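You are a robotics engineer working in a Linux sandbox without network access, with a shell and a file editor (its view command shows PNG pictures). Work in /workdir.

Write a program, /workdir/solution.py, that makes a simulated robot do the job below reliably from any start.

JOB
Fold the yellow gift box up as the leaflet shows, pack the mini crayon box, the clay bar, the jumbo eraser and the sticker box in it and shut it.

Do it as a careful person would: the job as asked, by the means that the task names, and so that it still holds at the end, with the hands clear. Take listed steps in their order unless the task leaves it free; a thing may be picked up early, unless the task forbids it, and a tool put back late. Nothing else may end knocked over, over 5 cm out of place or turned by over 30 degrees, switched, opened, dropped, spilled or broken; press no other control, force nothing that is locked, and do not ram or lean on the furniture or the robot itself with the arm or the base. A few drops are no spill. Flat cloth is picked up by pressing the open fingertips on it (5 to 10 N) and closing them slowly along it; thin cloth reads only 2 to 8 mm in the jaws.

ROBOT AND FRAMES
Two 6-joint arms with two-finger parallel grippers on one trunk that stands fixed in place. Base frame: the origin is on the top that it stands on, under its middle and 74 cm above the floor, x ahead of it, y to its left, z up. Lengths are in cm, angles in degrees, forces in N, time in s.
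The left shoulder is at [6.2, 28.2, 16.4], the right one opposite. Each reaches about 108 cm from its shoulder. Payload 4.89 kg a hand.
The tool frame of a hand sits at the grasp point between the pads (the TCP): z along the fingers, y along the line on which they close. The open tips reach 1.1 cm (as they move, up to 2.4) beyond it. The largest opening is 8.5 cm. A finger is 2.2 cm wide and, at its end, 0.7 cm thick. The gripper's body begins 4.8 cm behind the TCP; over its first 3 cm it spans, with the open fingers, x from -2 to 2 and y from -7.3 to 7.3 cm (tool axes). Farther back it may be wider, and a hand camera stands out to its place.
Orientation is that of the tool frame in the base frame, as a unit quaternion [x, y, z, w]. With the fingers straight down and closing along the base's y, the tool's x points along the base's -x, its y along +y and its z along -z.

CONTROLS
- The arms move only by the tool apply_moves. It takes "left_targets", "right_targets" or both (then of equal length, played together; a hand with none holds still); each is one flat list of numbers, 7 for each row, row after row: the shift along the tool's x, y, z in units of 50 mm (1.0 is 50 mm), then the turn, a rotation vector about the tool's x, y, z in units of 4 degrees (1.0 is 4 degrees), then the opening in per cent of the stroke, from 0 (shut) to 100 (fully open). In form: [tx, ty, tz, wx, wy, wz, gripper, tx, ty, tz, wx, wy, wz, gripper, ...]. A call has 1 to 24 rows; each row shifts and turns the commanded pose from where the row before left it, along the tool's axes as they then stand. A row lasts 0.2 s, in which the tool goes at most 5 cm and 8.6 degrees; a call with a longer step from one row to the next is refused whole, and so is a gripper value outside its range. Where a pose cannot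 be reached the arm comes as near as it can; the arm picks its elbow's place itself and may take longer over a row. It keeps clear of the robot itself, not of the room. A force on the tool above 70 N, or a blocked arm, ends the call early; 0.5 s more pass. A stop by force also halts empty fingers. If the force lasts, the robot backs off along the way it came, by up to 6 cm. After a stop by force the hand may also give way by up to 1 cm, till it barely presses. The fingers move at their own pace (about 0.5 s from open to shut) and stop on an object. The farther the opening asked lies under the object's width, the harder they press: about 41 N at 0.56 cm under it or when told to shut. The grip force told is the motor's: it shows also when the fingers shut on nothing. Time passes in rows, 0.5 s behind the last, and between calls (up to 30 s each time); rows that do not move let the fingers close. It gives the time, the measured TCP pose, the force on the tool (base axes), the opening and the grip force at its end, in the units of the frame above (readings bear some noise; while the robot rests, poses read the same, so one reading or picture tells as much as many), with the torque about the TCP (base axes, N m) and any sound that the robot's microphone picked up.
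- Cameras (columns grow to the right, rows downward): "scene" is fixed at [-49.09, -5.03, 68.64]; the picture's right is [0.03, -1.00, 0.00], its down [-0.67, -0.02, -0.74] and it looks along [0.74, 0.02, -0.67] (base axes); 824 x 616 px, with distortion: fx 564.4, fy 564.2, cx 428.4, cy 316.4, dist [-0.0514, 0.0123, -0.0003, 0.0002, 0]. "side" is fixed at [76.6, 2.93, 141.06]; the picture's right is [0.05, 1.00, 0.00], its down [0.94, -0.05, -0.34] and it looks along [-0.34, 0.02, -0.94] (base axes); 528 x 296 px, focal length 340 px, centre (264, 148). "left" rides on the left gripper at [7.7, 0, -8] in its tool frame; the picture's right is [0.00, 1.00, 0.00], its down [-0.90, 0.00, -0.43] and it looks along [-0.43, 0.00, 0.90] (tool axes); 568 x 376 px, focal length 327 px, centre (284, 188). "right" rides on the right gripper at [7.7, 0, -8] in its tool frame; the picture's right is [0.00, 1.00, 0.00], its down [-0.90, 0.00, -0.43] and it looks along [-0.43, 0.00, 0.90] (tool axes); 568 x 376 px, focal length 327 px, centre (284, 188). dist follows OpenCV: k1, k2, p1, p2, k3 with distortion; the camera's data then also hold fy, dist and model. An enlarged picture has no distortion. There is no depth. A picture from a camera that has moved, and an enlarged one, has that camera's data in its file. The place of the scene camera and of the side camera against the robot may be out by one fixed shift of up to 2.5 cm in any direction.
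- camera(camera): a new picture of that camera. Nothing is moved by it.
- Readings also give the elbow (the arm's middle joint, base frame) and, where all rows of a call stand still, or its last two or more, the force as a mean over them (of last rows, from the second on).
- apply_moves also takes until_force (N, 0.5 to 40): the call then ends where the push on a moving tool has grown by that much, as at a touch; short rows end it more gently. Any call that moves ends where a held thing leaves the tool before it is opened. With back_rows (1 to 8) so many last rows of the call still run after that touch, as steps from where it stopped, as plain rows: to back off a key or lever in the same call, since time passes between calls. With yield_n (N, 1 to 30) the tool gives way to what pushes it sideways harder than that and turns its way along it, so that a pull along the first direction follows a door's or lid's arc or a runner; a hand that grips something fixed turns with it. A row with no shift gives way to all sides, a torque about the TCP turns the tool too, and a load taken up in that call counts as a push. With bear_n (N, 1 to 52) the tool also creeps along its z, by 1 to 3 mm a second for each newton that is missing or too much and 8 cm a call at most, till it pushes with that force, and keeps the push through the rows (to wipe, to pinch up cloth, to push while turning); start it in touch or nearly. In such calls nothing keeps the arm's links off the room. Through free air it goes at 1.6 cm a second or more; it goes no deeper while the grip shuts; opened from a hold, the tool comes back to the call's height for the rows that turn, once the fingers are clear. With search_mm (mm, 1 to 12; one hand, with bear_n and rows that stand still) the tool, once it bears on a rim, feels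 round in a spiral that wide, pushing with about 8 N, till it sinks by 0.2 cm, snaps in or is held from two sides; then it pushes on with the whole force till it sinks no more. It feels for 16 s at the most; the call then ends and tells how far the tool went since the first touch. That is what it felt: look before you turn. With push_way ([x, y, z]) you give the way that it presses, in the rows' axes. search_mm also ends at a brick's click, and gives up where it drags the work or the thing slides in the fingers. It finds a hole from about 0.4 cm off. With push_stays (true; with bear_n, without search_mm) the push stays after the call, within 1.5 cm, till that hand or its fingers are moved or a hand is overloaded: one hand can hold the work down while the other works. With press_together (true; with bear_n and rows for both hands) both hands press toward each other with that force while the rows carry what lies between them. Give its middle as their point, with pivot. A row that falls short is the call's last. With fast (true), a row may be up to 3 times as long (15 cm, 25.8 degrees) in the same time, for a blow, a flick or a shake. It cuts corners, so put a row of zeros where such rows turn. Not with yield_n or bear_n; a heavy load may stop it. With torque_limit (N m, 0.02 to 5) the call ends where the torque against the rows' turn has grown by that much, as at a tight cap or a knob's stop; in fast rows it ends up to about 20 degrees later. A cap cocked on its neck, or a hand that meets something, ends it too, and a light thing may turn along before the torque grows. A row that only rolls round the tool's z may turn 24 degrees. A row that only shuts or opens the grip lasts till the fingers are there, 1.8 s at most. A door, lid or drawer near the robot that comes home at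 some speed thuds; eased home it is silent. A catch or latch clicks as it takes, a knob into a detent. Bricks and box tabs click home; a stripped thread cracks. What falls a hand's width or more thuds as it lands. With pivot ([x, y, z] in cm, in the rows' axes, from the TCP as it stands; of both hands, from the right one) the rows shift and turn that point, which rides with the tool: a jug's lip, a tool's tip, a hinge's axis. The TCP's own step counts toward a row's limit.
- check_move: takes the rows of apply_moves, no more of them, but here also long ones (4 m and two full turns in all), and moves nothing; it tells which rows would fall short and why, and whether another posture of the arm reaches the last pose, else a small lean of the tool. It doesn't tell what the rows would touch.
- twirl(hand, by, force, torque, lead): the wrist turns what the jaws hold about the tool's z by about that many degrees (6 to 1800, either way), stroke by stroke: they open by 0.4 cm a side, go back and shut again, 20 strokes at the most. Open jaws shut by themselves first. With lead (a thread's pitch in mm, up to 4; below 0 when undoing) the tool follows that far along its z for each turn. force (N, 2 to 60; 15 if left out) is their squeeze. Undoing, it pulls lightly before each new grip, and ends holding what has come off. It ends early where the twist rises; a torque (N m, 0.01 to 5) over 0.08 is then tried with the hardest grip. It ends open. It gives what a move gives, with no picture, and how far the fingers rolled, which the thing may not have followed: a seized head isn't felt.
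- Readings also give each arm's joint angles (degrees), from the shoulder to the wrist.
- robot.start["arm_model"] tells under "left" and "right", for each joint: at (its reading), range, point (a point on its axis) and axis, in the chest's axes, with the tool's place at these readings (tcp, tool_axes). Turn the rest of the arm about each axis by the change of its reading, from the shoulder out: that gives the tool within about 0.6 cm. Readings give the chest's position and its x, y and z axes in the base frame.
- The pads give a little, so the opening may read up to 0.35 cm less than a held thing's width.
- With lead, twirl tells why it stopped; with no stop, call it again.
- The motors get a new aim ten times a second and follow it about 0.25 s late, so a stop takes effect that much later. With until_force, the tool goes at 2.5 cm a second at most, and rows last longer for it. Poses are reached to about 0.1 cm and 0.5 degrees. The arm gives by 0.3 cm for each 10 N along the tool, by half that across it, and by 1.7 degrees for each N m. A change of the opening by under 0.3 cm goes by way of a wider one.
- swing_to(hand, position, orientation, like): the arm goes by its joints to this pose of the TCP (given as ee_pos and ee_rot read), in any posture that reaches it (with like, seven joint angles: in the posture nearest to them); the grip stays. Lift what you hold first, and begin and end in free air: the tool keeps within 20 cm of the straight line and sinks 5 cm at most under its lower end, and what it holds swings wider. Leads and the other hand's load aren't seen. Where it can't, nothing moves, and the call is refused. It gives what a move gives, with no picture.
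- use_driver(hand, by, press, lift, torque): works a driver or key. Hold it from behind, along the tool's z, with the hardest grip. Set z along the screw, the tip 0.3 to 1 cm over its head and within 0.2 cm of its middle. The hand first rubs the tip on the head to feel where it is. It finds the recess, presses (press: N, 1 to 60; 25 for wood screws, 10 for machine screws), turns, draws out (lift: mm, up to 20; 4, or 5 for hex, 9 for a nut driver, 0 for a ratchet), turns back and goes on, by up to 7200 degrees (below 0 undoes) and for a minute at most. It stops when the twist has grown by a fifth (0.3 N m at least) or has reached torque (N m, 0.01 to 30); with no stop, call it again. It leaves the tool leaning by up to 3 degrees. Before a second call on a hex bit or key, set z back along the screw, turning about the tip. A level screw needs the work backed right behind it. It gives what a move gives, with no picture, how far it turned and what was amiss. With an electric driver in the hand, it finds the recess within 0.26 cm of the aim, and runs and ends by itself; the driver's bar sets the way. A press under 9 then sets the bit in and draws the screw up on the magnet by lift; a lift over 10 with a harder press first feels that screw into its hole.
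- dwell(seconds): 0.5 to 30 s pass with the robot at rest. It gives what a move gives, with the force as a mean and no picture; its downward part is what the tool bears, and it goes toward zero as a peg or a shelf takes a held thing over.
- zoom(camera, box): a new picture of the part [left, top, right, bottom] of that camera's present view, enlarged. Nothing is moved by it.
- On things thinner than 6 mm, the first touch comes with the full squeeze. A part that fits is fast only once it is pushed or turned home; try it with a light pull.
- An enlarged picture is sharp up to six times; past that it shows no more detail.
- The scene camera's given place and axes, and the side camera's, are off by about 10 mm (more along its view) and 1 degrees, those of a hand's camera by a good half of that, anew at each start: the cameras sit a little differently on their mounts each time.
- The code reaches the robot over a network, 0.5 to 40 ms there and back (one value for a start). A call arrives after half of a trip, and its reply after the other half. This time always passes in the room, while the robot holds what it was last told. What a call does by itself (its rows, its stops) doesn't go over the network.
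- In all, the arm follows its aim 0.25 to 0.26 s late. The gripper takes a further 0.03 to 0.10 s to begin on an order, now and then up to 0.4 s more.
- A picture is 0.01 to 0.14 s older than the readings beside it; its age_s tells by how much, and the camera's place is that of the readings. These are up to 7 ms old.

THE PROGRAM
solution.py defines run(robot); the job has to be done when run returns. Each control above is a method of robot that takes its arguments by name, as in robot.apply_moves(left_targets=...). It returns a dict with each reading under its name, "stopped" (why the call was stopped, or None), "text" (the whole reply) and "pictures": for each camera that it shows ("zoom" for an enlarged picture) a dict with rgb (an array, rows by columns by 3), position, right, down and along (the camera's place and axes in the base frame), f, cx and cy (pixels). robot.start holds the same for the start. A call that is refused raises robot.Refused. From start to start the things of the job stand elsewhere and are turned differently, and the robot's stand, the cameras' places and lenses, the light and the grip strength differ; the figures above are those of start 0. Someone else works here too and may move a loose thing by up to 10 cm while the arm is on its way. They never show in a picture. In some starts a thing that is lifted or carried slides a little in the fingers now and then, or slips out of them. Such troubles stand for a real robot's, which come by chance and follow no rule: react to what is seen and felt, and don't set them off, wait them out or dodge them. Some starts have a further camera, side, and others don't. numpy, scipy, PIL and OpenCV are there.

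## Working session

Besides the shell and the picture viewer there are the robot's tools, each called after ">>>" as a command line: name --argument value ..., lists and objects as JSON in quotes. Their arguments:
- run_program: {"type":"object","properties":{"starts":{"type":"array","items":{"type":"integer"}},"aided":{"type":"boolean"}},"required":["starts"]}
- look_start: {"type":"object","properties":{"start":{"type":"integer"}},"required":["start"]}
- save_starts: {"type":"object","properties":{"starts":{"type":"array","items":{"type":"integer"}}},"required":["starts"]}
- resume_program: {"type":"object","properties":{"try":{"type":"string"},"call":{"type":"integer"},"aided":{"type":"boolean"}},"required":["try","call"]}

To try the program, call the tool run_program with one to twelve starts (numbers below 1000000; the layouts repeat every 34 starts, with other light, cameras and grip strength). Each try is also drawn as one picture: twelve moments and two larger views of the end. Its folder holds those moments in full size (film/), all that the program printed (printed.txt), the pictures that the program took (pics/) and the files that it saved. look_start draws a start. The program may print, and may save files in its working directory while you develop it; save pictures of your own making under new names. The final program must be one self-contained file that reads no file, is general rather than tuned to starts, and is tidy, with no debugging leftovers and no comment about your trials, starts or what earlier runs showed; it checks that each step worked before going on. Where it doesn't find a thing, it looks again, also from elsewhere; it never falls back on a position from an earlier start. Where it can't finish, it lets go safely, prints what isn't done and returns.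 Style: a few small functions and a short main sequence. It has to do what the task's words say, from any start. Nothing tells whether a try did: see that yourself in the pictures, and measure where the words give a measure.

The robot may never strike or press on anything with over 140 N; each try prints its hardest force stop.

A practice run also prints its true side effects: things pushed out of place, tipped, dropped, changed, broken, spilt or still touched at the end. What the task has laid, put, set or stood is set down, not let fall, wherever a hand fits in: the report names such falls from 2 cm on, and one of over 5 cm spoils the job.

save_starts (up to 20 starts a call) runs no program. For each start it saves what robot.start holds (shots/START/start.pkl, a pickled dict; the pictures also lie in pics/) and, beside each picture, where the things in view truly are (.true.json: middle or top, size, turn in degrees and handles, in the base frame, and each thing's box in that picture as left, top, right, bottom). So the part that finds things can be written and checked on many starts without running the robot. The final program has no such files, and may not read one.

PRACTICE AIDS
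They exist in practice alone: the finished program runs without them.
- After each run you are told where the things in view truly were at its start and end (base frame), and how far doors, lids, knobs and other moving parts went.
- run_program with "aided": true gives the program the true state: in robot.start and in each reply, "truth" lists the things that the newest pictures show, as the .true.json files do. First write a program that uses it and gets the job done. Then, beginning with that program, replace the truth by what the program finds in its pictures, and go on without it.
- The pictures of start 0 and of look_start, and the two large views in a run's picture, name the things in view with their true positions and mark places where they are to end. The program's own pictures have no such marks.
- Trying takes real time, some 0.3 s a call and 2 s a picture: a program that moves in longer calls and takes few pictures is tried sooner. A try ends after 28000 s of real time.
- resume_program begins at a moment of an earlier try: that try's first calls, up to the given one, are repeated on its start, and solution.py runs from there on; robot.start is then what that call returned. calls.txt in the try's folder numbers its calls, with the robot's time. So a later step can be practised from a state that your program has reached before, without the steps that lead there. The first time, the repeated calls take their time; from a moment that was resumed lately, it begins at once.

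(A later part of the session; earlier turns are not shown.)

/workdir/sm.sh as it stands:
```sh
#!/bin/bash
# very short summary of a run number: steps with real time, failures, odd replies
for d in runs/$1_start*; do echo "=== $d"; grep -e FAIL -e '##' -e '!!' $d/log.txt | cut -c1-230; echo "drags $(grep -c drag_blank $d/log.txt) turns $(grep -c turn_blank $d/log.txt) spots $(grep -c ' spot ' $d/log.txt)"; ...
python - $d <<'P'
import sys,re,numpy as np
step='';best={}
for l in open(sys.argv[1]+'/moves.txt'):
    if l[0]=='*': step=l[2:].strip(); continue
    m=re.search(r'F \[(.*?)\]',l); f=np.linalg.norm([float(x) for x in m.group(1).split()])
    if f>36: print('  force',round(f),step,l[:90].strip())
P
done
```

>>> run_program --starts '[107,111,112,113,116,117,118,120,123,124,125,126]'

```text
start 107: the program ran to its end; ended at 776 s after 428 calls; force stops 0; side effects: none; picture: runs/067_start107/film.png
truly, at the start (base frame, cm): yellow gift box middle [13.1, 13.1, 0.2], turned 115.0 degrees; mini crayon box middle [34.2, -0.5, 1.3], turned 4.0 degrees; yellow gift box inside top [12.9, 13.0, 0.3], turned 115.0 degrees; clay bar middle [43.2, 0.2, 1.3], turned 4.0 degrees; jumbo eraser middle [34.8, -8.2, 1.2], turned 4.0 degrees; sticker box middle [43.8, -7.5, 1.3], turned 4.0 degrees
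truly, at the end (base frame, cm): yellow gift box middle [18.2, 12.3, 0.2], turned 60.0 degrees; mini crayon box middle [16.7, 16.2, 1.2], turned 61.0 degrees; yellow gift box inside top [18.1, 12.4, 0.3], turned 60.0 degrees; clay bar middle [14.0, 11.2, 1.2], turned 61.0 degrees; jumbo eraser middle [22.4, 13.8, 1.1], turned 60.0 degrees; sticker box middle [19.0, 8.5, 1.2], turned 61.0 degrees; blue goods tray middle [38.8, -5.0, 0.6], turned 5.0 degrees; yellow gift box right side middle [22.5, 19.8, 2.6], turned to 90.3 degrees (shut 90.0, open 0.0); yellow gift box right front ear middle [27.0, 13.9, 2.5], turned to 89.6 degrees (shut 90.0, open 0.0); yellow gift box right lid wing middle [21.9, 19.6, 3.1], turned to 92.6 degrees (shut 90.0, open 0.0); yellow gift box wall top middle [24.2, 8.9, 5.0], turned to 87.6 degrees (shut 90.0, open 0.0); yellow gift box front wall middle [24.5, 8.8, 2.6], turned to 89.4 degrees (shut 90.0, open 0.0); yellow gift box lid flap middle [23.4, 9.3, 2.9], turned to 86.7 degrees (shut 90.0, open 0.0); yellow gift box inner wall middle [23.8, 9.1, 2.6], turned to 91.5 degrees (shut 90.0, open 0.0); yellow gift box right back ear middle [15.2, 20.9, 2.5], turned to 89.4 degrees (shut 90.0, open 0.0); yellow gift box lid middle [17.6, 12.7, 4.9], turned to 92.9 degrees (shut 90.0, open 0.0)
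truly, parts that move: yellow gift box left front ear turns from 90 (shut) to 0 (open) degrees: -0 at the start, -48.9 to 138.7 on the way, 89.6 at the end; yellow gift box left side turns from 90 (shut) to 0 (open) degrees: 0 at the start, 0 to 151.8 on the way, 89.9 at the end; yellow gift box inner wall turns from 90 (shut) to 0 (open) degrees: 0 at the start, -3.7 to 110.9 on the way, 91.5 at the end; yellow gift box wall top turns from 90 (shut) to 0 (open) degrees: -0 at the start, -0 to 98.3 on the way, 87.6 at the end; yellow gift box front wall turns from 90 (shut) to 0 (open) degrees: -0 at the start, -0.1 to 90.6 on the way, 89.4 at the end; yellow gift box left back ear turns from 90 (shut) to 0 (open) degrees: 0 at the start, -48.8 to 152.6 on the way, 89.4 at the end; yellow gift box right front ear turns from 90 (shut) to 0 (open) degrees: -0 at the start, -57.5 to 145.6 on the way, 89.6 at the end; yellow gift box back wall turns from 90 (shut) to 0 (open) degrees: -0 at the start, -1.6 to 87.4 on the way, 87.4 at the end
Trouble: the right hand was stopped (stopped in row 2 (right hand): the held thing left the tool; the commanded pose is now the measured one).
The box is folded, packed and shut.

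start 111: the program ran to its end; ended at 766 s after 417 calls; force stops 0; side effects: none; picture: runs/067_start111/film.png
truly, at the start (base frame, cm): yellow gift box middle [16.8, 12.9, 0.2], turned 159.0 degrees; mini crayon box middle [46.3, -3.7, 1.3], turned -150.0 degrees; yellow gift box inside top [16.7, 12.8, 0.3], turned 159.0 degrees; clay bar middle [38.4, -8.2, 1.3], turned -150.0 degrees; jumbo eraser middle [42.5, 3.0, 1.2], turned -150.0 degrees; sticker box middle [34.6, -1.5, 1.3], turned -150.0 degrees; yellow gift box left front ear middle [30.6, 18.0, 0.2], turned to -0.0 degrees (shut 90.0, open 0.0); blue goods tray middle [40.5, -2.7, 0.6], turned -150.0 degrees; yellow gift box inner wall middle [22.2, 26.9, 0.2], turned to 0.0 degrees (shut 90.0, open 0.0); yellow gift box wall top middle [21.3, 24.4, 0.2], turned to -0.0 degrees (shut 90.0, open 0.0); yellow gift box left side middle [27.1, 8.9, 0.2], turned to 0.0 degrees (shut 90.0, open 0.0); yellow gift box front wall middle [20.3, 21.9, 0.2], turned to -0.0 degrees (shut 90.0, open 0.0)
truly, at the end (base frame, cm): yellow gift box middle [18.5, 12.2, 0.2], turned 59.0 degrees; mini crayon box middle [17.3, 15.8, 1.2], turned -121.0 degrees; yellow gift box inside top [18.4, 12.3, 0.3], turned 59.0 degrees; clay bar middle [14.1, 10.6, 1.2], turned -121.0 degrees; jumbo eraser middle [22.7, 13.6, 1.1], turned -121.0 degrees; sticker box middle [19.2, 8.5, 1.2], turned -121.0 degrees; blue goods tray middle [40.5, -2.7, 0.6], turned -150.0 degrees; yellow gift box right side middle [22.9, 19.7, 2.6], turned to 89.7 degrees (shut 90.0, open 0.0); yellow gift box right front ear middle [27.3, 13.7, 2.6], turned to 89.6 degrees (shut 90.0, open 0.0); yellow gift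 box wall top middle [24.4, 8.7, 5.0], turned to 86.5 degrees (shut 90.0, open 0.0); yellow gift box front wall middle [24.7, 8.6, 2.6], turned to 89.4 degrees (shut 90.0, open 0.0); yellow gift box lid flap middle [23.7, 9.2, 2.9], turned to 86.6 degrees (shut 90.0, open 0.0); yellow gift box left front ear middle [21.5, 3.8, 2.6], turned to 89.6 degrees (shut 90.0, open 0.0); yellow gift box inner wall middle [24.1, 8.9, 2.6], turned to 92.6 degrees (shut 90.0, open 0.0); yellow gift box right back ear middle [15.6, 20.8, 2.6], turned to 89.4 degrees (shut 90.0, open 0.0); yellow gift box lid middle [17.9, 12.6, 4.9], turned to 93.0 degrees (shut 90.0, open 0.0)
truly, parts that move: yellow gift box left front ear turns from 90 (shut) to 0 (open) degrees: -0 at the start, -61.3 to 143 on the way, 89.6 at the end; yellow gift box inner wall turns from 90 (shut) to 0 (open) degrees: 0 at the start, -2.8 to 110.7 on the way, 92.6 at the end; yellow gift box wall top turns from 90 (shut) to 0 (open) degrees: -0 at the start, -0.1 to 97.4 on the way, 86.5 at the end; yellow gift box left side turns from 90 (shut) to 0 (open) degrees: 0 at the start, 0 to 155.5 on the way, 90 at the end; yellow gift box front wall turns from 90 (shut) to 0 (open) degrees: -0 at the start, -4.8 to 90.6 on the way, 89.4 at the end; yellow gift box left back ear turns from 90 (shut) to 0 (open) degrees: 0 at the start, -61.2 to 153.3 on the way, 89.4 at the end; yellow gift box left lid wing turns from 90 (shut) to 0 (open) degrees: 0 at the start, 0 to 156.7 on the way, 91.6 at the end; yellow gift box back wall turns from 90 (shut) to 0 (open) degrees: -0 at the start, -1.9 to 87.4 on the way, 87.4 at the end
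The box is folded, packed and shut.

start 112: the program ran to its end; ended at 819 s after 432 calls; force stops 0; side effects: none; picture: runs/067_start112/film.png
truly, at the start (base frame, cm): yellow gift box middle [7.6, 17.4, 0.2], turned 174.0 degrees; mini crayon box middle [33.1, -0.1, 1.3], turned 116.0 degrees; yellow gift box inside top [7.6, 17.2, 0.3], turned 174.0 degrees; clay bar middle [29.1, 8.0, 1.3], turned 116.0 degrees; jumbo eraser middle [40.0, 3.3, 1.2], turned 116.0 degrees; sticker box middle [36.0, 11.4, 1.3], turned 116.0 degrees; blue goods tray middle [34.4, 5.6, 0.6], turned 116.0 degrees; yellow gift box left front ear middle [19.6, 25.9, 0.2], turned to -0.0 degrees (shut 90.0, open 0.0); yellow gift box left back ear middle [17.6, 6.7, 0.2], turned to 0.0 degrees (shut 90.0, open 0.0); yellow gift box inner wall middle [9.1, 32.3, 0.2], turned to 0.0 degrees (shut 90.0, open 0.0); yellow gift box left lid wing middle [15.6, -2.5, 0.2], turned to 0.0 degrees (shut 90.0, open 0.0); yellow gift box wall top middle [8.9, 29.6, 0.2], turned to -0.0 degrees (shut 90.0, open 0.0); yellow gift box left side middle [18.6, 16.2, 0.2], turned to 0.0 degrees (shut 90.0, open 0.0); yellow gift box front wall middle [8.6, 26.9, 0.2], turned to -0.0 degrees (shut 90.0, open 0.0)
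truly, at the end (base frame, cm): yellow gift box middle [11.0, 16.5, 0.2], turned 60.0 degrees; mini crayon box middle [9.7, 20.4, 1.2], turned -121.0 degrees; yellow gift box inside top [10.9, 16.6, 0.3], turned 60.0 degrees; clay bar middle [6.5, 15.3, 1.2], turned -120.0 degrees; jumbo eraser middle [15.1, 17.9, 1.1], turned -120.0 degrees; sticker box middle [12.1, 12.7, 1.2], turned -121.0 degrees; blue goods tray middle [34.5, 5.5, 0.6], turned 116.0 degrees; yellow gift box right side middle [15.4, 24.0, 2.6], turned to 89.8 degrees (shut 90.0, open 0.0); yellow gift box wall top middle [16.9, 13.1, 5.0], turned to 90.0 degrees (shut 90.0, open 0.0); yellow gift box front wall middle [17.2, 12.9, 2.6], turned to 89.4 degrees (shut 90.0, open 0.0); yellow gift box lid flap middle [16.2, 13.5, 3.0], turned to 87.0 degrees (shut 90.0, open 0.0); yellow gift box lid middle [10.4, 16.9, 5.0], turned to 92.5 degrees (shut 90.0, open 0.0); yellow gift box right back ear middle [8.1, 25.1, 2.6], turned to 89.4 degrees (shut 90.0, open 0.0); yellow gift box left front ear middle [14.0, 8.2, 2.6], turned to 89.6 degrees (shut 90.0, open 0.0); yellow gift box back wall middle [4.7, 20.2, 2.6], turned to 87.3 degrees (shut 90.0, open 0.0); yellow gift box left lid wing middle [6.5, 9.7, 3.2], turned to 90.1 degrees (shut 90.0, open 0.0)
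truly, parts that move: yellow gift box left front ear turns from 90 (shut) to 0 (open) degrees: -0 at the start, -51.2 to 139.9 on the way, 89.6 at the end; yellow gift box left back ear turns from 90 (shut) to 0 (open) degrees: 0 at the start, -51.2 to 158.3 on the way, 89.4 at the end; yellow gift box inner wall turns from 90 (shut) to 0 (open) degrees: 0 at the start, -1.2 to 120.2 on the way, 89.2 at the end; yellow gift box left lid wing turns from 90 (shut) to 0 (open) degrees: 0 at the start, 0 to 154.4 on the way, 90.1 at the end; yellow gift box wall top turns from 90 (shut) to 0 (open) degrees: -0 at the start, -0 to 97.8 on the way, 90 at the end; yellow gift box left side turns from 90 (shut) to 0 (open) degrees: 0 at the start, 0 to 152.5 on the way, 90.1 at the end; yellow gift box front wall turns from 90 (shut) to 0 (open) degrees: -0 at the start, -5.2 to 90.6 on the way, 89.4 at the end; yellow gift box back wall turns from 90 (shut) to 0 (open) degrees: -0 at the start, -1.3 to 87.3 on the way, 87.3 at the end
The box is folded, packed and shut.

start 113: the program ran to its end; ended at 788 s after 418 calls; force stops 0; side effects: none; picture: runs/067_start113/film.png
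truly, at the start (base frame, cm): yellow gift box middle [14.2, 11.7, 0.2], turned 150.0 degrees; mini crayon box middle [46.1, -8.5, 1.3], turned 125.0 degrees; yellow gift box inside top [14.1, 11.5, 0.3], turned 150.0 degrees; clay bar middle [40.9, -1.1, 1.3], turned 125.0 degrees; jumbo eraser middle [52.4, -4.1, 1.2], turned 125.0 degrees; sticker box middle [47.3, 3.3, 1.3], turned 125.0 degrees; blue goods tray middle [46.5, -2.7, 0.6], turned 125.0 degrees; yellow gift box left front ear middle [28.6, 14.5, 0.2], turned to -0.0 degrees (shut 90.0, open 0.0)
truly, at the end (base frame, cm): yellow gift box middle [21.9, 10.1, 0.2], turned 60.0 degrees; mini crayon box middle [20.6, 13.9, 1.2], turned -119.0 degrees; yellow gift box inside top [21.7, 10.2, 0.3], turned 60.0 degrees; clay bar middle [17.3, 9.0, 1.2], turned -120.0 degrees; jumbo eraser middle [25.9, 11.5, 1.1], turned -120.0 degrees; sticker box middle [23.1, 6.3, 1.2], turned -120.0 degrees; blue goods tray middle [46.6, -2.7, 0.6], turned 125.0 degrees; yellow gift box right side middle [26.2, 17.6, 2.6], turned to 89.8 degrees (shut 90.0, open 0.0); yellow gift box right lid wing middle [25.5, 17.3, 3.1], turned to 93.2 degrees (shut 90.0, open 0.0); yellow gift box right front ear middle [30.6, 11.7, 2.6], turned to 89.6 degrees (shut 90.0, open 0.0); yellow gift box left front ear middle [24.9, 1.7, 2.5], turned to 89.6 degrees (shut 90.0, open 0.0); yellow gift box right back ear middle [18.9, 18.7, 2.6], turned to 89.4 degrees (shut 90.0, open 0.0); yellow gift box wall top middle [27.8, 6.7, 5.0], turned to 88.6 degrees (shut 90.0, open 0.0); yellow gift box lid flap middle [27.1, 7.1, 3.0], turned to 86.8 degrees (shut 90.0, open 0.0); yellow gift box lid middle [21.2, 10.5, 4.9], turned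 to 92.8 degrees (shut 90.0, open 0.0); yellow gift box front wall middle [28.1, 6.5, 2.6], turned to 89.4 degrees (shut 90.0, open 0.0)
truly, parts that move: yellow gift box left front ear turns from 90 (shut) to 0 (open) degrees: -0 at the start, -61.8 to 139.7 on the way, 89.6 at the end; yellow gift box left side turns from 90 (shut) to 0 (open) degrees: 0 at the start, 0 to 155.6 on the way, 90.2 at the end; yellow gift box left back ear turns from 90 (shut) to 0 (open) degrees: 0 at the start, -61.8 to 154.2 on the way, 89.4 at the end; yellow gift box left lid wing turns from 90 (shut) to 0 (open) degrees: 0 at the start, 0 to 155.5 on the way, 91.3 at the end; yellow gift box front wall turns from 90 (shut) to 0 (open) degrees: -0 at the start, -0.1 to 90.6 on the way, 89.4 at the end; yellow gift box wall top turns from 90 (shut) to 0 (open) degrees: -0 at the start, -0 to 98.3 on the way, 88.6 at the end; yellow gift box inner wall turns from 90 (shut) to 0 (open) degrees: 0 at the start, -1.3 to 110.3 on the way, 90.5 at the end; yellow gift box back wall turns from 90 (shut) to 0 (open) degrees: -0 at the start, -3.8 to 87.4 on the way, 87.4 at the end
The box is folded, packed and shut.

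start 116: the program ran to its end; ended at 792 s after 432 calls; force stops 0; side effects: none; picture: runs/067_start116/film.png
truly, at the start (base frame, cm): yellow gift box middle [13.9, 22.9, 0.2], turned 139.0 degrees; mini crayon box middle [25.6, -9.4, 1.3], turned 44.0 degrees; yellow gift box inside top [13.8, 22.8, 0.3], turned 139.0 degrees; clay bar middle [32.0, -3.2, 1.3], turned 44.0 degrees; jumbo eraser middle [30.9, -15.0, 1.2], turned 44.0 degrees; sticker box middle [37.4, -8.7, 1.3], turned 44.0 degrees; blue goods tray middle [31.4, -8.9, 0.6], turned 44.0 degrees; yellow gift box left front ear middle [28.6, 23.0, 0.2], turned to -0.0 degrees (shut 90.0, open 0.0)
truly, at the end (base frame, cm): yellow gift box middle [16.4, 13.4, 0.2], turned 60.0 degrees; mini crayon box middle [15.2, 17.3, 1.2], turned 60.0 degrees; yellow gift box inside top [16.3, 13.5, 0.3], turned 60.0 degrees; clay bar middle [12.2, 12.2, 1.2], turned 60.0 degrees; jumbo eraser middle [20.4, 14.9, 1.1], turned 60.0 degrees; sticker box middle [16.9, 9.9, 1.2], turned 60.0 degrees; blue goods tray middle [31.4, -9.0, 0.6], turned 44.0 degrees; yellow gift box right front ear middle [25.2, 15.0, 2.6], turned to 89.6 degrees (shut 90.0, open 0.0); yellow gift box right side middle [20.7, 20.9, 2.6], turned to 89.8 degrees (shut 90.0, open 0.0); yellow gift box right lid wing middle [20.1, 20.7, 3.1], turned to 91.8 degrees (shut 90.0, open 0.0); yellow gift box wall top middle [22.4, 10.0, 5.0], turned to 90.5 degrees (shut 90.0, open 0.0); yellow gift box front wall middle [22.6, 9.8, 2.6], turned to 89.4 degrees (shut 90.0, open 0.0); yellow gift box lid flap middle [21.6, 10.4, 3.0], turned to 86.8 degrees (shut 90.0, open 0.0); yellow gift box inner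 wall middle [22.0, 10.2, 2.6], turned to 88.7 degrees (shut 90.0, open 0.0); yellow gift box lid middle [15.8, 13.8, 4.9], turned to 92.8 degrees (shut 90.0, open 0.0); yellow gift box left front ear middle [19.5, 5.1, 2.5], turned to 89.6 degrees (shut 90.0, open 0.0)
truly, parts that move: yellow gift box left front ear turns from 90 (shut) to 0 (open) degrees: -0 at the start, -48.1 to 137.5 on the way, 89.6 at the end; yellow gift box left back ear turns from 90 (shut) to 0 (open) degrees: 0 at the start, -48.1 to 157.6 on the way, 89.4 at the end; yellow gift box left lid wing turns from 90 (shut) to 0 (open) degrees: 0 at the start, 0 to 154.5 on the way, 90.3 at the end; yellow gift box left side turns from 90 (shut) to 0 (open) degrees: 0 at the start, 0 to 151.6 on the way, 90.5 at the end; yellow gift box back wall turns from 90 (shut) to 0 (open) degrees: -0 at the start, -1.2 to 87.4 on the way, 87.4 at the end; yellow gift box lid turns from 90 (shut) to 0 (open) degrees: -0 at the start, -0.3 to 92.8 on the way, 92.8 at the end; yellow gift box front wall turns from 90 (shut) to 0 (open) degrees: -0 at the start, -0.1 to 90.6 on the way, 89.4 at the end; yellow gift box lid flap turns from 90 (shut) to 0 (open) degrees: 0 at the start, 0 to 100.7 on the way, 86.8 at the end
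The box is folded, packed and shut.

start 117: the program ran to its end; ended at 778 s after 419 calls; force stops 0; side effects: none; picture: runs/067_start117/film.png
truly, at the start (base frame, cm): yellow gift box middle [13.9, 19.8, 0.2], turned 130.0 degrees; mini crayon box middle [44.9, -10.1, 1.3], turned -117.0 degrees; yellow gift box inside top [13.8, 19.6, 0.3], turned 130.0 degrees; clay bar middle [40.9, -18.1, 1.3], turned -117.0 degrees; jumbo eraser middle [38.0, -6.6, 1.2], turned -117.0 degrees; sticker box middle [34.0, -14.7, 1.3], turned -117.0 degrees; blue goods tray middle [39.6, -12.4, 0.6], turned -117.0 degrees; yellow gift box left front ear middle [28.5, 17.6, 0.2], turned to -0.0 degrees (shut 90.0, open 0.0)
truly, at the end (base frame, cm): yellow gift box middle [24.1, 9.0, 0.2], turned 59.0 degrees; mini crayon box middle [22.8, 13.1, 1.2], turned -121.0 degrees; yellow gift box inside top [23.9, 9.1, 0.3], turned 59.0 degrees; clay bar middle [19.3, 8.1, 1.2], turned -121.0 degrees; jumbo eraser middle [27.9, 10.5, 1.1], turned -121.0 degrees; sticker box middle [25.2, 5.3, 1.2], turned -121.0 degrees; blue goods tray middle [39.3, -12.6, 0.6], turned -117.0 degrees; yellow gift box right side middle [28.5, 16.5, 2.6], turned to 89.3 degrees (shut 90.0, open 0.0); yellow gift box right lid wing middle [27.8, 16.2, 3.1], turned to 91.8 degrees (shut 90.0, open 0.0); yellow gift box right front ear middle [32.9, 10.5, 2.6], turned to 89.6 degrees (shut 90.0, open 0.0); yellow gift box left front ear middle [27.1, 0.6, 2.5], turned to 89.6 degrees (shut 90.0, open 0.0); yellow gift box wall top middle [30.0, 5.5, 5.0], turned to 81.6 degrees (shut 90.0, open 0.0); yellow gift box front wall middle [30.3, 5.4, 2.6], turned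 to 89.5 degrees (shut 90.0, open 0.0); yellow gift box inner wall middle [29.6, 5.7, 2.7], turned to 97.5 degrees (shut 90.0, open 0.0); yellow gift box lid flap middle [29.3, 6.0, 2.9], turned to 86.7 degrees (shut 90.0, open 0.0); yellow gift box lid middle [23.5, 9.4, 4.9], turned to 92.9 degrees (shut 90.0, open 0.0)
truly, parts that move: yellow gift box left front ear turns from 90 (shut) to 0 (open) degrees: -0 at the start, -48.6 to 139.3 on the way, 89.6 at the end; yellow gift box left side turns from 90 (shut) to 0 (open) degrees: 0 at the start, 0 to 151.8 on the way, 90.2 at the end; yellow gift box left back ear turns from 90 (shut) to 0 (open) degrees: 0 at the start, -48.6 to 153.2 on the way, 89.4 at the end; yellow gift box left lid wing turns from 90 (shut) to 0 (open) degrees: 0 at the start, 0 to 156.3 on the way, 91.6 at the end; yellow gift box front wall turns from 90 (shut) to 0 (open) degrees: -0 at the start, -0 to 90.6 on the way, 89.5 at the end; yellow gift box wall top turns from 90 (shut) to 0 (open) degrees: -0 at the start, -0 to 82 on the way, 81.6 at the end; yellow gift box inner wall turns from 90 (shut) to 0 (open) degrees: -0 at the start, -0 to 124.1 on the way, 97.5 at the end; yellow gift box back wall turns from 90 (shut) to 0 (open) degrees: -0 at the start, -1.4 to 87.4 on the way, 87.4 at the end
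The box is folded, packed and shut.

start 118: the program ran to its end; ended at 746 s after 406 calls; force stops 0; side effects: none; picture: runs/067_start118/film.png
truly, at the start (base frame, cm): yellow gift box middle [10.9, 14.8, 0.2], turned 123.0 degrees; mini crayon box middle [33.3, -19.8, 1.3], turned 50.0 degrees; yellow gift box inside top [10.8, 14.7, 0.3], turned 123.0 degrees; clay bar middle [39.0, -12.8, 1.3], turned 50.0 degrees; jumbo eraser middle [39.2, -24.7, 1.2], turned 50.0 degrees; sticker box middle [44.9, -17.8, 1.3], turned 50.0 degrees; yellow gift box left front ear middle [25.1, 10.8, 0.2], turned to -0.0 degrees (shut 90.0, open 0.0); blue goods tray middle [39.0, -18.7, 0.6], turned 50.0 degrees; yellow gift box inner wall middle [23.5, 22.9, 0.2], turned to 0.0 degrees (shut 90.0, open 0.0)
truly, at the end (base frame, cm): yellow gift box middle [23.9, 9.1, 0.2], turned 60.0 degrees; mini crayon box middle [22.7, 12.8, 1.2], turned 59.0 degrees; yellow gift box inside top [23.8, 9.2, 0.3], turned 60.0 degrees; clay bar middle [19.6, 7.7, 1.2], turned 60.0 degrees; jumbo eraser middle [28.0, 10.4, 1.1], turned 60.0 degrees; sticker box middle [24.7, 5.4, 1.2], turned 59.0 degrees; blue goods tray middle [39.0, -18.7, 0.6], turned 50.0 degrees; yellow gift box right side middle [28.3, 16.5, 2.6], turned to 89.8 degrees (shut 90.0, open 0.0); yellow gift box right lid wing middle [27.7, 16.3, 3.2], turned to 91.2 degrees (shut 90.0, open 0.0); yellow gift box right front ear middle [32.7, 10.5, 2.6], turned to 89.6 degrees (shut 90.0, open 0.0); yellow gift box left front ear middle [26.9, 0.7, 2.6], turned to 89.6 degrees (shut 90.0, open 0.0); yellow gift box wall top middle [29.8, 5.6, 5.0], turned to 89.8 degrees (shut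 90.0, open 0.0); yellow gift box right back ear middle [21.0, 17.7, 2.6], turned to 89.4 degrees (shut 90.0, open 0.0); yellow gift box front wall middle [30.1, 5.4, 2.6], turned to 89.4 degrees (shut 90.0, open 0.0); yellow gift box inner wall middle [29.5, 5.8, 2.6], turned to 89.4 degrees (shut 90.0, open 0.0); yellow gift box lid flap middle [29.1, 6.0, 3.1], turned to 87.3 degrees (shut 90.0, open 0.0)
truly, parts that move: yellow gift box left front ear turns from 90 (shut) to 0 (open) degrees: -0 at the start, -61.4 to 141.3 on the way, 89.6 at the end; yellow gift box inner wall turns from 90 (shut) to 0 (open) degrees: 0 at the start, -1.5 to 109.4 on the way, 89.4 at the end; yellow gift box left side turns from 90 (shut) to 0 (open) degrees: 0 at the start, 0 to 155.5 on the way, 89.9 at the end; yellow gift box left back ear turns from 90 (shut) to 0 (open) degrees: 0 at the start, -61.3 to 154.6 on the way, 89.4 at the end; yellow gift box wall top turns from 90 (shut) to 0 (open) degrees: -0 at the start, -0 to 97.5 on the way, 89.8 at the end; yellow gift box front wall turns from 90 (shut) to 0 (open) degrees: -0 at the start, -0.1 to 90.6 on the way, 89.4 at the end; yellow gift box left lid wing turns from 90 (shut) to 0 (open) degrees: 0 at the start, 0 to 153.9 on the way, 89.9 at the end; yellow gift box back wall turns from 90 (shut) to 0 (open) degrees: -0 at the start, -1.5 to 87.3 on the way, 87.3 at the end
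The box is folded, packed and shut.

start 120: the program ran to its end; ended at 777 s after 428 calls; force stops 0; side effects: none; picture: runs/067_start120/film.png
truly, at the start (base frame, cm): yellow gift box middle [14.6, 17.9, 0.2], turned 98.0 degrees; mini crayon box middle [31.3, -10.0, 1.3], turned 6.0 degrees; yellow gift box inside top [14.5, 17.8, 0.3], turned 98.0 degrees; clay bar middle [40.2, -9.1, 1.3], turned 6.0 degrees; jumbo eraser middle [32.0, -17.6, 1.2], turned 6.0 degrees; sticker box middle [41.0, -16.7, 1.3], turned 6.0 degrees; blue goods tray middle [36.1, -13.2, 0.6], turned 6.0 degrees; yellow gift box inner wall middle [29.5, 20.1, 0.2], turned to 0.0 degrees (shut 90.0, open 0.0); yellow gift box wall top middle [26.8, 19.7, 0.2], turned to -0.0 degrees (shut 90.0, open 0.0)
truly, at the end (base frame, cm): yellow gift box middle [22.1, 10.1, 0.2], turned 60.0 degrees; mini crayon box middle [20.8, 14.0, 1.2], turned 60.0 degrees; yellow gift box inside top [22.0, 10.2, 0.3], turned 60.0 degrees; clay bar middle [17.9, 8.8, 1.2], turned 60.0 degrees; jumbo eraser middle [26.2, 11.7, 1.1], turned 60.0 degrees; sticker box middle [23.2, 6.4, 1.2], turned 60.0 degrees; blue goods tray middle [36.2, -13.1, 0.6], turned 6.0 degrees; yellow gift box right side middle [26.5, 17.6, 2.6], turned to 89.7 degrees (shut 90.0, open 0.0); yellow gift box right lid wing middle [25.8, 17.3, 3.1], turned to 92.7 degrees (shut 90.0, open 0.0); yellow gift box right front ear middle [30.9, 11.6, 2.6], turned to 89.6 degrees (shut 90.0, open 0.0); yellow gift box left front ear middle [25.2, 1.7, 2.5], turned to 89.6 degrees (shut 90.0, open 0.0); yellow gift box wall top middle [28.1, 6.7, 5.0], turned to 88.6 degrees (shut 90.0, open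 0.0); yellow gift box front wall middle [28.4, 6.5, 2.6], turned to 89.4 degrees (shut 90.0, open 0.0); yellow gift box lid middle [21.5, 10.5, 4.9], turned to 92.9 degrees (shut 90.0, open 0.0); yellow gift box lid flap middle [27.4, 7.1, 2.9], turned to 86.7 degrees (shut 90.0, open 0.0); yellow gift box inner wall middle [27.7, 6.8, 2.6], turned to 90.5 degrees (shut 90.0, open 0.0)
truly, parts that move: yellow gift box inner wall turns from 90 (shut) to 0 (open) degrees: 0 at the start, -4.8 to 110.4 on the way, 90.5 at the end; yellow gift box wall top turns from 90 (shut) to 0 (open) degrees: -0 at the start, -0.1 to 97.3 on the way, 88.6 at the end; yellow gift box left front ear turns from 90 (shut) to 0 (open) degrees: -0 at the start, -52.2 to 138.8 on the way, 89.6 at the end; yellow gift box left side turns from 90 (shut) to 0 (open) degrees: 0 at the start, 0 to 152.7 on the way, 90.1 at the end; yellow gift box front wall turns from 90 (shut) to 0 (open) degrees: -0 at the start, -0.1 to 90.6 on the way, 89.4 at the end; yellow gift box left back ear turns from 90 (shut) to 0 (open) degrees: 0 at the start, -52.1 to 154.9 on the way, 89.4 at the end; yellow gift box back wall turns from 90 (shut) to 0 (open) degrees: -0 at the start, -1.3 to 87.4 on the way, 87.4 at the end; yellow gift box right front ear turns from 90 (shut) to 0 (open) degrees: -0 at the start, -50.5 to 140.7 on the way, 89.6 at the end
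The box is folded, packed and shut.

start 123: the program ran to its end; ended at 808 s after 428 calls; force stops 0; side effects: kit box leaflet on the floor; picture: runs/067_start123/film.png
truly, at the start (base frame, cm): yellow gift box middle [18.2, 24.7, 0.2], turned 143.0 degrees; mini crayon box middle [35.0, -3.7, 1.3], turned -54.0 degrees; yellow gift box inside top [18.1, 24.6, 0.3], turned 143.0 degrees; clay bar middle [40.3, -11.0, 1.3], turned -54.0 degrees; jumbo eraser middle [28.8, -8.1, 1.2], turned -54.0 degrees; sticker box middle [34.0, -15.5, 1.3], turned -54.0 degrees; yellow gift box left front ear middle [32.9, 25.9, 0.2], turned to -0.0 degrees (shut 90.0, open 0.0); yellow gift box left side middle [27.1, 18.1, 0.2], turned to 0.0 degrees (shut 90.0, open 0.0); yellow gift box inner wall middle [27.2, 36.8, 0.2], turned to -0.0 degrees (shut 90.0, open 0.0); yellow gift box wall top middle [25.6, 34.6, 0.2], turned to -0.0 degrees (shut 90.0, open 0.0); yellow gift box front wall middle [23.9, 32.4, 0.2], turned to -0.0 degrees (shut 90.0, open 0.0); yellow gift box left back ear middle [21.4, 10.5, 0.2], turned to 0.0 degrees (shut 90.0, open 0.0)
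truly, at the end (base frame, cm): yellow gift box middle [18.5, 12.4, 0.2], turned 60.0 degrees; mini crayon box middle [17.5, 16.0, 1.2], turned 59.0 degrees; yellow gift box inside top [18.4, 12.5, 0.3], turned 60.0 degrees; clay bar middle [14.1, 11.3, 1.2], turned 60.0 degrees; jumbo eraser middle [22.8, 13.7, 1.1], turned 59.0 degrees; sticker box middle [19.2, 8.8, 1.2], turned 60.0 degrees; blue goods tray middle [34.7, -9.5, 0.6], turned -54.0 degrees; yellow gift box right side middle [22.9, 19.9, 2.6], turned to 89.2 degrees (shut 90.0, open 0.0); yellow gift box right front ear middle [27.4, 13.9, 2.6], turned to 89.6 degrees (shut 90.0, open 0.0); yellow gift box right lid wing middle [22.3, 19.6, 3.1], turned to 91.6 degrees (shut 90.0, open 0.0); yellow gift box wall top middle [24.4, 8.9, 5.0], turned to 81.7 degrees (shut 90.0, open 0.0); yellow gift box lid flap middle [23.7, 9.3, 3.0], turned to 87.0 degrees (shut 90.0, open 0.0); yellow gift box front wall middle [24.7, 8.7, 2.6], turned to 89.5 degrees (shut 90.0, open 0.0); yellow gift box inner wall middle [24.1, 9.1, 2.7], turned to 97.4 degrees (shut 90.0, open 0.0); yellow gift box lid middle [17.9, 12.7, 4.9], turned to 92.6 degrees (shut 90.0, open 0.0); yellow gift box left front ear middle [21.5, 4.0, 2.6], turned to 89.6 degrees (shut 90.0, open 0.0)
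truly, parts that move: yellow gift box left front ear turns from 90 (shut) to 0 (open) degrees: -0 at the start, -48.4 to 141.1 on the way, 89.6 at the end; yellow gift box left side turns from 90 (shut) to 0 (open) degrees: 0 at the start, 0 to 151.7 on the way, 89.9 at the end; yellow gift box inner wall turns from 90 (shut) to 0 (open) degrees: -0 at the start, -0 to 125.5 on the way, 97.4 at the end; yellow gift box wall top turns from 90 (shut) to 0 (open) degrees: -0 at the start, -0 to 82.1 on the way, 81.7 at the end; yellow gift box front wall turns from 90 (shut) to 0 (open) degrees: -0 at the start, -0 to 90.6 on the way, 89.5 at the end; yellow gift box left back ear turns from 90 (shut) to 0 (open) degrees: 0 at the start, -48.3 to 157.6 on the way, 89.4 at the end; yellow gift box left lid wing turns from 90 (shut) to 0 (open) degrees: 0 at the start, 0 to 152.1 on the way, 89 at the end; yellow gift box back wall turns from 90 (shut) to 0 (open) degrees: -0 at the start, -1.4 to 87.4 on the way, 87.4 at the end
The box is folded, packed and shut.

start 124: the program ran to its end; ended at 807 s after 428 calls; force stops 0; side effects: none; picture: runs/067_start124/film.png
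truly, at the start (base frame, cm): yellow gift box middle [12.9, 12.0, 0.2], turned 108.0 degrees; mini crayon box middle [49.1, -1.1, 1.3], turned -66.0 degrees; yellow gift box inside top [12.7, 12.0, 0.3], turned 108.0 degrees; clay bar middle [52.8, -9.3, 1.3], turned -66.0 degrees; jumbo eraser middle [42.1, -4.2, 1.2], turned -66.0 degrees; sticker box middle [45.7, -12.4, 1.3], turned -66.0 degrees; blue goods tray middle [47.5, -6.7, 0.6], turned -66.0 degrees
truly, at the end (base frame, cm): yellow gift box middle [23.9, 9.2, 0.2], turned 59.0 degrees; mini crayon box middle [22.7, 13.0, 1.2], turned 59.0 degrees; yellow gift box inside top [23.7, 9.3, 0.3], turned 59.0 degrees; clay bar middle [19.4, 8.1, 1.2], turned 59.0 degrees; jumbo eraser middle [27.8, 10.3, 1.1], turned 58.0 degrees; sticker box middle [24.3, 5.5, 1.2], turned 58.0 degrees; blue goods tray middle [47.4, -6.6, 0.6], turned -66.0 degrees; yellow gift box right side middle [28.3, 16.6, 2.6], turned to 90.3 degrees (shut 90.0, open 0.0); yellow gift box right lid wing middle [27.7, 16.5, 3.1], turned to 90.9 degrees (shut 90.0, open 0.0); yellow gift box right front ear middle [32.7, 10.6, 2.5], turned to 89.6 degrees (shut 90.0, open 0.0); yellow gift box left front ear middle [26.8, 0.8, 2.5], turned to 89.6 degrees (shut 90.0, open 0.0); yellow gift box right back ear middle [21.1, 17.9, 2.5], turned to 89.4 degrees (shut 90.0, open 0.0); yellow gift box wall top middle [29.8, 5.7, 5.0], turned to 81.0 degrees (shut 90.0, open 0.0); yellow gift box front wall middle [30.0, 5.5, 2.6], turned to 89.5 degrees (shut 90.0, open 0.0); yellow gift box inner wall middle [29.4, 5.9, 2.7], turned to 98.0 degrees (shut 90.0, open 0.0); yellow gift box lid middle [23.3, 9.6, 4.9], turned to 93.0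 degrees (shut 90.0, open 0.0)
truly, parts that move: yellow gift box left front ear turns from 90 (shut) to 0 (open) degrees: -0 at the start, -47.7 to 143.8 on the way, 89.6 at the end; yellow gift box inner wall turns from 90 (shut) to 0 (open) degrees: 0 at the start, -2.7 to 110.1 on the way, 98 at the end; yellow gift box left side turns from 90 (shut) to 0 (open) degrees: 0 at the start, 0 to 151.5 on the way, 90.1 at the end; yellow gift box wall top turns from 90 (shut) to 0 (open) degrees: -0 at the start, -0 to 98.2 on the way, 81 at the end; yellow gift box front wall turns from 90 (shut) to 0 (open) degrees: -0 at the start, -0.1 to 90.7 on the way, 89.5 at the end; yellow gift box left back ear turns from 90 (shut) to 0 (open) degrees: 0 at the start, -47.6 to 155.7 on the way, 89.4 at the end; yellow gift box right front ear turns from 90 (shut) to 0 (open) degrees: -0 at the start, -58.5 to 141.5 on the way, 89.6 at the end; yellow gift box right side turns from 90 (shut) to 0 (open) degrees: 0 at the start, 0 to 154.6 on the way, 90.3 at the end
The box is folded, packed and shut.

start 125: the program ran to its end; ended at 780 s after 418 calls; force stops 0; side effects: none; picture: runs/067_start125/film.png
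truly, at the start (base frame, cm): yellow gift box middle [8.2, 16.1, 0.2], turned 152.0 degrees; mini crayon box middle [26.8, -1.3, 1.3], turned -6.0 degrees; yellow gift box inside top [8.1, 15.9, 0.3], turned 152.0 degrees; clay bar middle [35.7, -2.4, 1.3], turned -6.0 degrees; jumbo eraser middle [25.9, -9.0, 1.2], turned -6.0 degrees; sticker box middle [34.9, -10.0, 1.3], turned -6.0 degrees; blue goods tray middle [30.9, -5.5, 0.6], turned -6.0 degrees; yellow gift box left front ear middle [22.5, 19.5, 0.2], turned to -0.0 degrees (shut 90.0, open 0.0)
truly, at the end (base frame, cm): yellow gift box middle [14.4, 14.5, 0.2], turned 60.0 degrees; mini crayon box middle [13.1, 18.4, 1.2], turned 59.0 degrees; yellow gift box inside top [14.2, 14.6, 0.3], turned 60.0 degrees; clay bar middle [10.0, 13.2, 1.2], turned 59.0 degrees; jumbo eraser middle [18.1, 16.0, 1.1], turned 60.0 degrees; sticker box middle [15.0, 11.0, 1.2], turned 60.0 degrees; blue goods tray middle [30.9, -5.5, 0.6], turned -6.0 degrees; yellow gift box right side middle [18.7, 22.0, 2.6], turned to 89.7 degrees (shut 90.0, open 0.0); yellow gift box right lid wing middle [18.1, 21.8, 3.2], turned to 91.5 degrees (shut 90.0, open 0.0); yellow gift box wall top middle [20.3, 11.1, 4.9], turned to 91.7 degrees (shut 90.0, open 0.0); yellow gift box front wall middle [20.6, 10.9, 2.6], turned to 89.4 degrees (shut 90.0, open 0.0); yellow gift box lid flap middle [19.6, 11.5, 3.0], turned to 87.1 degrees (shut 90.0, open 0.0); yellow gift box inner wall middle [19.9, 11.3, 2.6], turned to 87.4 degrees (shut 90.0, open 0.0); yellow gift box lid middle [13.7, 14.9, 5.0], turned to 92.5 degrees (shut 90.0, open 0.0); yellow gift box right back ear middle [11.4, 23.1, 2.6], turned to 89.4 degrees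 (shut 90.0, open 0.0); yellow gift box left front ear middle [17.4, 6.1, 2.5], turned to 89.6 degrees (shut 90.0, open 0.0)
truly, parts that move: yellow gift box left front ear turns from 90 (shut) to 0 (open) degrees: -0 at the start, -53.2 to 139.3 on the way, 89.6 at the end; yellow gift box left back ear turns from 90 (shut) to 0 (open) degrees: 0 at the start, -53.2 to 154.2 on the way, 89.4 at the end; yellow gift box left lid wing turns from 90 (shut) to 0 (open) degrees: 0 at the start, 0 to 155.6 on the way, 90.8 at the end; yellow gift box left side turns from 90 (shut) to 0 (open) degrees: 0 at the start, 0 to 153.1 on the way, 90.4 at the end; yellow gift box back wall turns from 90 (shut) to 0 (open) degrees: -0 at the start, -1.8 to 87.3 on the way, 87.3 at the end; yellow gift box lid turns from 90 (shut) to 0 (open) degrees: 0 at the start, -0.2 to 92.5 on the way, 92.5 at the end; yellow gift box lid flap turns from 90 (shut) to 0 (open) degrees: 0 at the start, 0 to 100.2 on the way, 87.1 at the end; yellow gift box front wall turns from 90 (shut) to 0 (open) degrees: -0 at the start, -0.1 to 90.6 on the way, 89.4 at the end
The box is folded, packed and shut.

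start 126: the program ran to its end; ended at 839 s after 440 calls; force stops 0; side effects: none; picture: runs/067_start126/film.png
truly, at the start (base frame, cm): yellow gift box middle [2.2, 22.9, 0.2], turned 140.0 degrees; mini crayon box middle [25.7, -3.9, 1.3], turned 80.0 degrees; yellow gift box inside top [2.1, 22.8, 0.3], turned 140.0 degrees; clay bar middle [27.3, 5.0, 1.3], turned 80.0 degrees; jumbo eraser middle [33.3, -5.2, 1.2], turned 80.0 degrees; sticker box middle [34.9, 3.7, 1.3], turned 80.0 degrees; blue goods tray middle [30.1, -0.1, 0.6], turned 80.0 degrees
truly, at the end (base frame, cm): yellow gift box middle [9.1, 17.6, 0.2], turned 60.0 degrees; mini crayon box middle [7.8, 21.5, 1.2], turned -121.0 degrees; yellow gift box inside top [8.9, 17.7, 0.3], turned 60.0 degrees; clay bar middle [4.7, 16.4, 1.2], turned -120.0 degrees; jumbo eraser middle [13.1, 18.9, 1.1], turned -121.0 degrees; sticker box middle [9.9, 14.0, 1.2], turned -120.0 degrees; blue goods tray middle [30.0, 0.0, 0.6], turned 80.0 degrees; yellow gift box right side middle [13.5, 25.1, 2.6], turned to 89.7 degrees (shut 90.0, open 0.0); yellow gift box right lid wing middle [12.9, 24.9, 3.1], turned to 89.3 degrees (shut 90.0, open 0.0); yellow gift box wall top middle [15.0, 14.2, 5.0], turned to 88.6 degrees (shut 90.0, open 0.0); yellow gift box front wall middle [15.3, 14.0, 2.6], turned to 89.4 degrees (shut 90.0, open 0.0); yellow gift box lid flap middle [14.3, 14.6, 2.8], turned to 86.4 degrees (shut 90.0, open 0.0); yellow gift box lid middle [8.5, 18.0, 4.9], turned to 93.3 degrees (shut 90.0, open 0.0); yellow gift box right back ear middle [6.2, 26.2, 2.6], turned to 89.4 degrees (shut 90.0, open 0.0); yellow gift box left front ear middle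 [12.1, 9.2, 2.6], turned to 89.6 degrees (shut 90.0, open 0.0); yellow gift box back wall middle [2.8, 21.3, 2.6], turned to 87.4 degrees (shut 90.0, open 0.0)
truly, parts that move: yellow gift box left side turns from 90 (shut) to 0 (open) degrees: 0 at the start, 0 to 152.1 on the way, 90.1 at the end; yellow gift box left back ear turns from 90 (shut) to 0 (open) degrees: 0 at the start, -49.7 to 156.6 on the way, 89.4 at the end; yellow gift box left front ear turns from 90 (shut) to 0 (open) degrees: -0 at the start, -49.8 to 141.3 on the way, 89.6 at the end; yellow gift box left lid wing turns from 90 (shut) to 0 (open) degrees: 0 at the start, 0 to 152.7 on the way, 89 at the end; yellow gift box front wall turns from 90 (shut) to 0 (open) degrees: -0 at the start, -0.1 to 90.6 on the way, 89.4 at the end; yellow gift box inner wall turns from 90 (shut) to 0 (open) degrees: 0 at the start, 0 to 110.7 on the way, 90.5 at the end; yellow gift box wall top turns from 90 (shut) to 0 (open) degrees: -0 at the start, -0 to 97.2 on the way, 88.6 at the end; yellow gift box back wall turns from 90 (shut) to 0 (open) degrees: -0 at the start, -1.4 to 87.4 on the way, 87.4 at the end
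The box is folded, packed and shut.
```

```bash
cd /workdir; cp -r src src_067; ./sm.sh 067 | grep -v -e 'heard: click' -e '^ find\|^ sees' -e '^===' -e '^drags' | cut -c1-200; ls runs/067_start123/film; grep -B12 -A10 'left the tool' runs/067_start107/moves.txt | cut -c1-110
```

```text
  !! 328 t620 ['stopped in row 2 (right hand): the held thing left the tool; the commanded pose is now the measured one']
FAIL ['pack:841', 'carry:833', 'travel:178', 'follow:145', 'need:27'] Trouble('the right hand was stopped (stopped in row 2 (right hand): the held thing left the tool; the commanded pose is now the me
## fail None 0 None 
  !! 89 t162 ['heard: thud, thud']
00_0s.png
01_34s.png
02_62s.png
03_102s.png
04_130s.png
05_194s.png
06_246s.png
07_347s.png
08_431s.png
09_595s.png
10_696s.png
11_808s.png
313 t600 r 9 tip [-3.09  2.65  6.68] F [-0.5 -0.  -1. ] gap 4.52 
314 t603 r 13 tip [-3.03  2.55  0.6 ] F [ 0.3 -0.4  1.5] gap 4.52 stopped in row 13 (right hand): the force on
315 t605 r 2 tip [-3.03  2.55  0.8 ] F [0.2 0.7 0.3] gap 5.51 
316 t606 r 4 tip [-3.35  2.27 16.93] F [-0.3 -2.  -0.2] gap 5.51 
317 t607 r 2 tip [-4.12 -0.13 20.11] F [ 0.3  0.5 -0.5] gap 0.02 
* pack the clay bar
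320 t610 r 6 tip [ -2.37 -22.27  22.19] F [ 0.2 -0.5  0.4] gap 0.02 
323 t613 r 4 tip [  3.47 -18.94  17.54] F [ 0.8 -0.8  0.4] gap 5.37 
324 t615 r 9 tip [  3.49 -18.94   3.87] F [-0.2  0.1  0.4] gap 5.37 
325 t617 r 3 tip [  3.49 -19.01   0.88] F [0.1 0.2 0.1] gap 5.37 
326 t618 r 2 tip [  3.48 -19.     0.55] F [-0.8 -0.6  0.6] gap 3.2 
327 t619 r 3 tip [  3.37 -19.01   6.31] F [ 0.2 -0.7  0.3] gap 2.3 
328 t620 r 8 tip [  3.06 -18.15   6.32] F [ 0.1  0.2 -1.3] gap 2.52 stopped in row 2 (right hand): the held th
329 t621 r 2 tip [  3.09 -18.24   6.48] F [-0.9 -0.6  0.5] gap 4.21 
333 t622 l 1 tip [-13.13  28.69  22.  ] F [-0.2  0.5  0.7] gap 0.0 
334 t624 r 4 tip [  3.23 -18.07  22.1 ] F [0.5 0.8 0.3] gap 4.21 
335 t624 l 1 tip [-12.95  28.63  17.59] F [ 0.5 -0.1 -0.6] gap 0.0 
336 t626 r 8 tip [-4.13 -0.2  20.21] F [0.1 0.2 0.6] gap 0.0 
* pack the clay bar
339 t629 r 6 tip [ -2.57 -22.35  21.52] F [-0.1  0.6 -0.1] gap 0.0 
342 t632 r 4 tip [  3.38 -19.2   17.41] F [0.5 0.  0.6] gap 5.35 
343 t634 r 9 tip [  3.33 -19.     4.33] F [-0.6  0.4 -0.1] gap 5.35 
344 t636 r 3 tip [  3.36 -18.99   1.37] F [0.1 0.2 0.6] gap 5.35 
```

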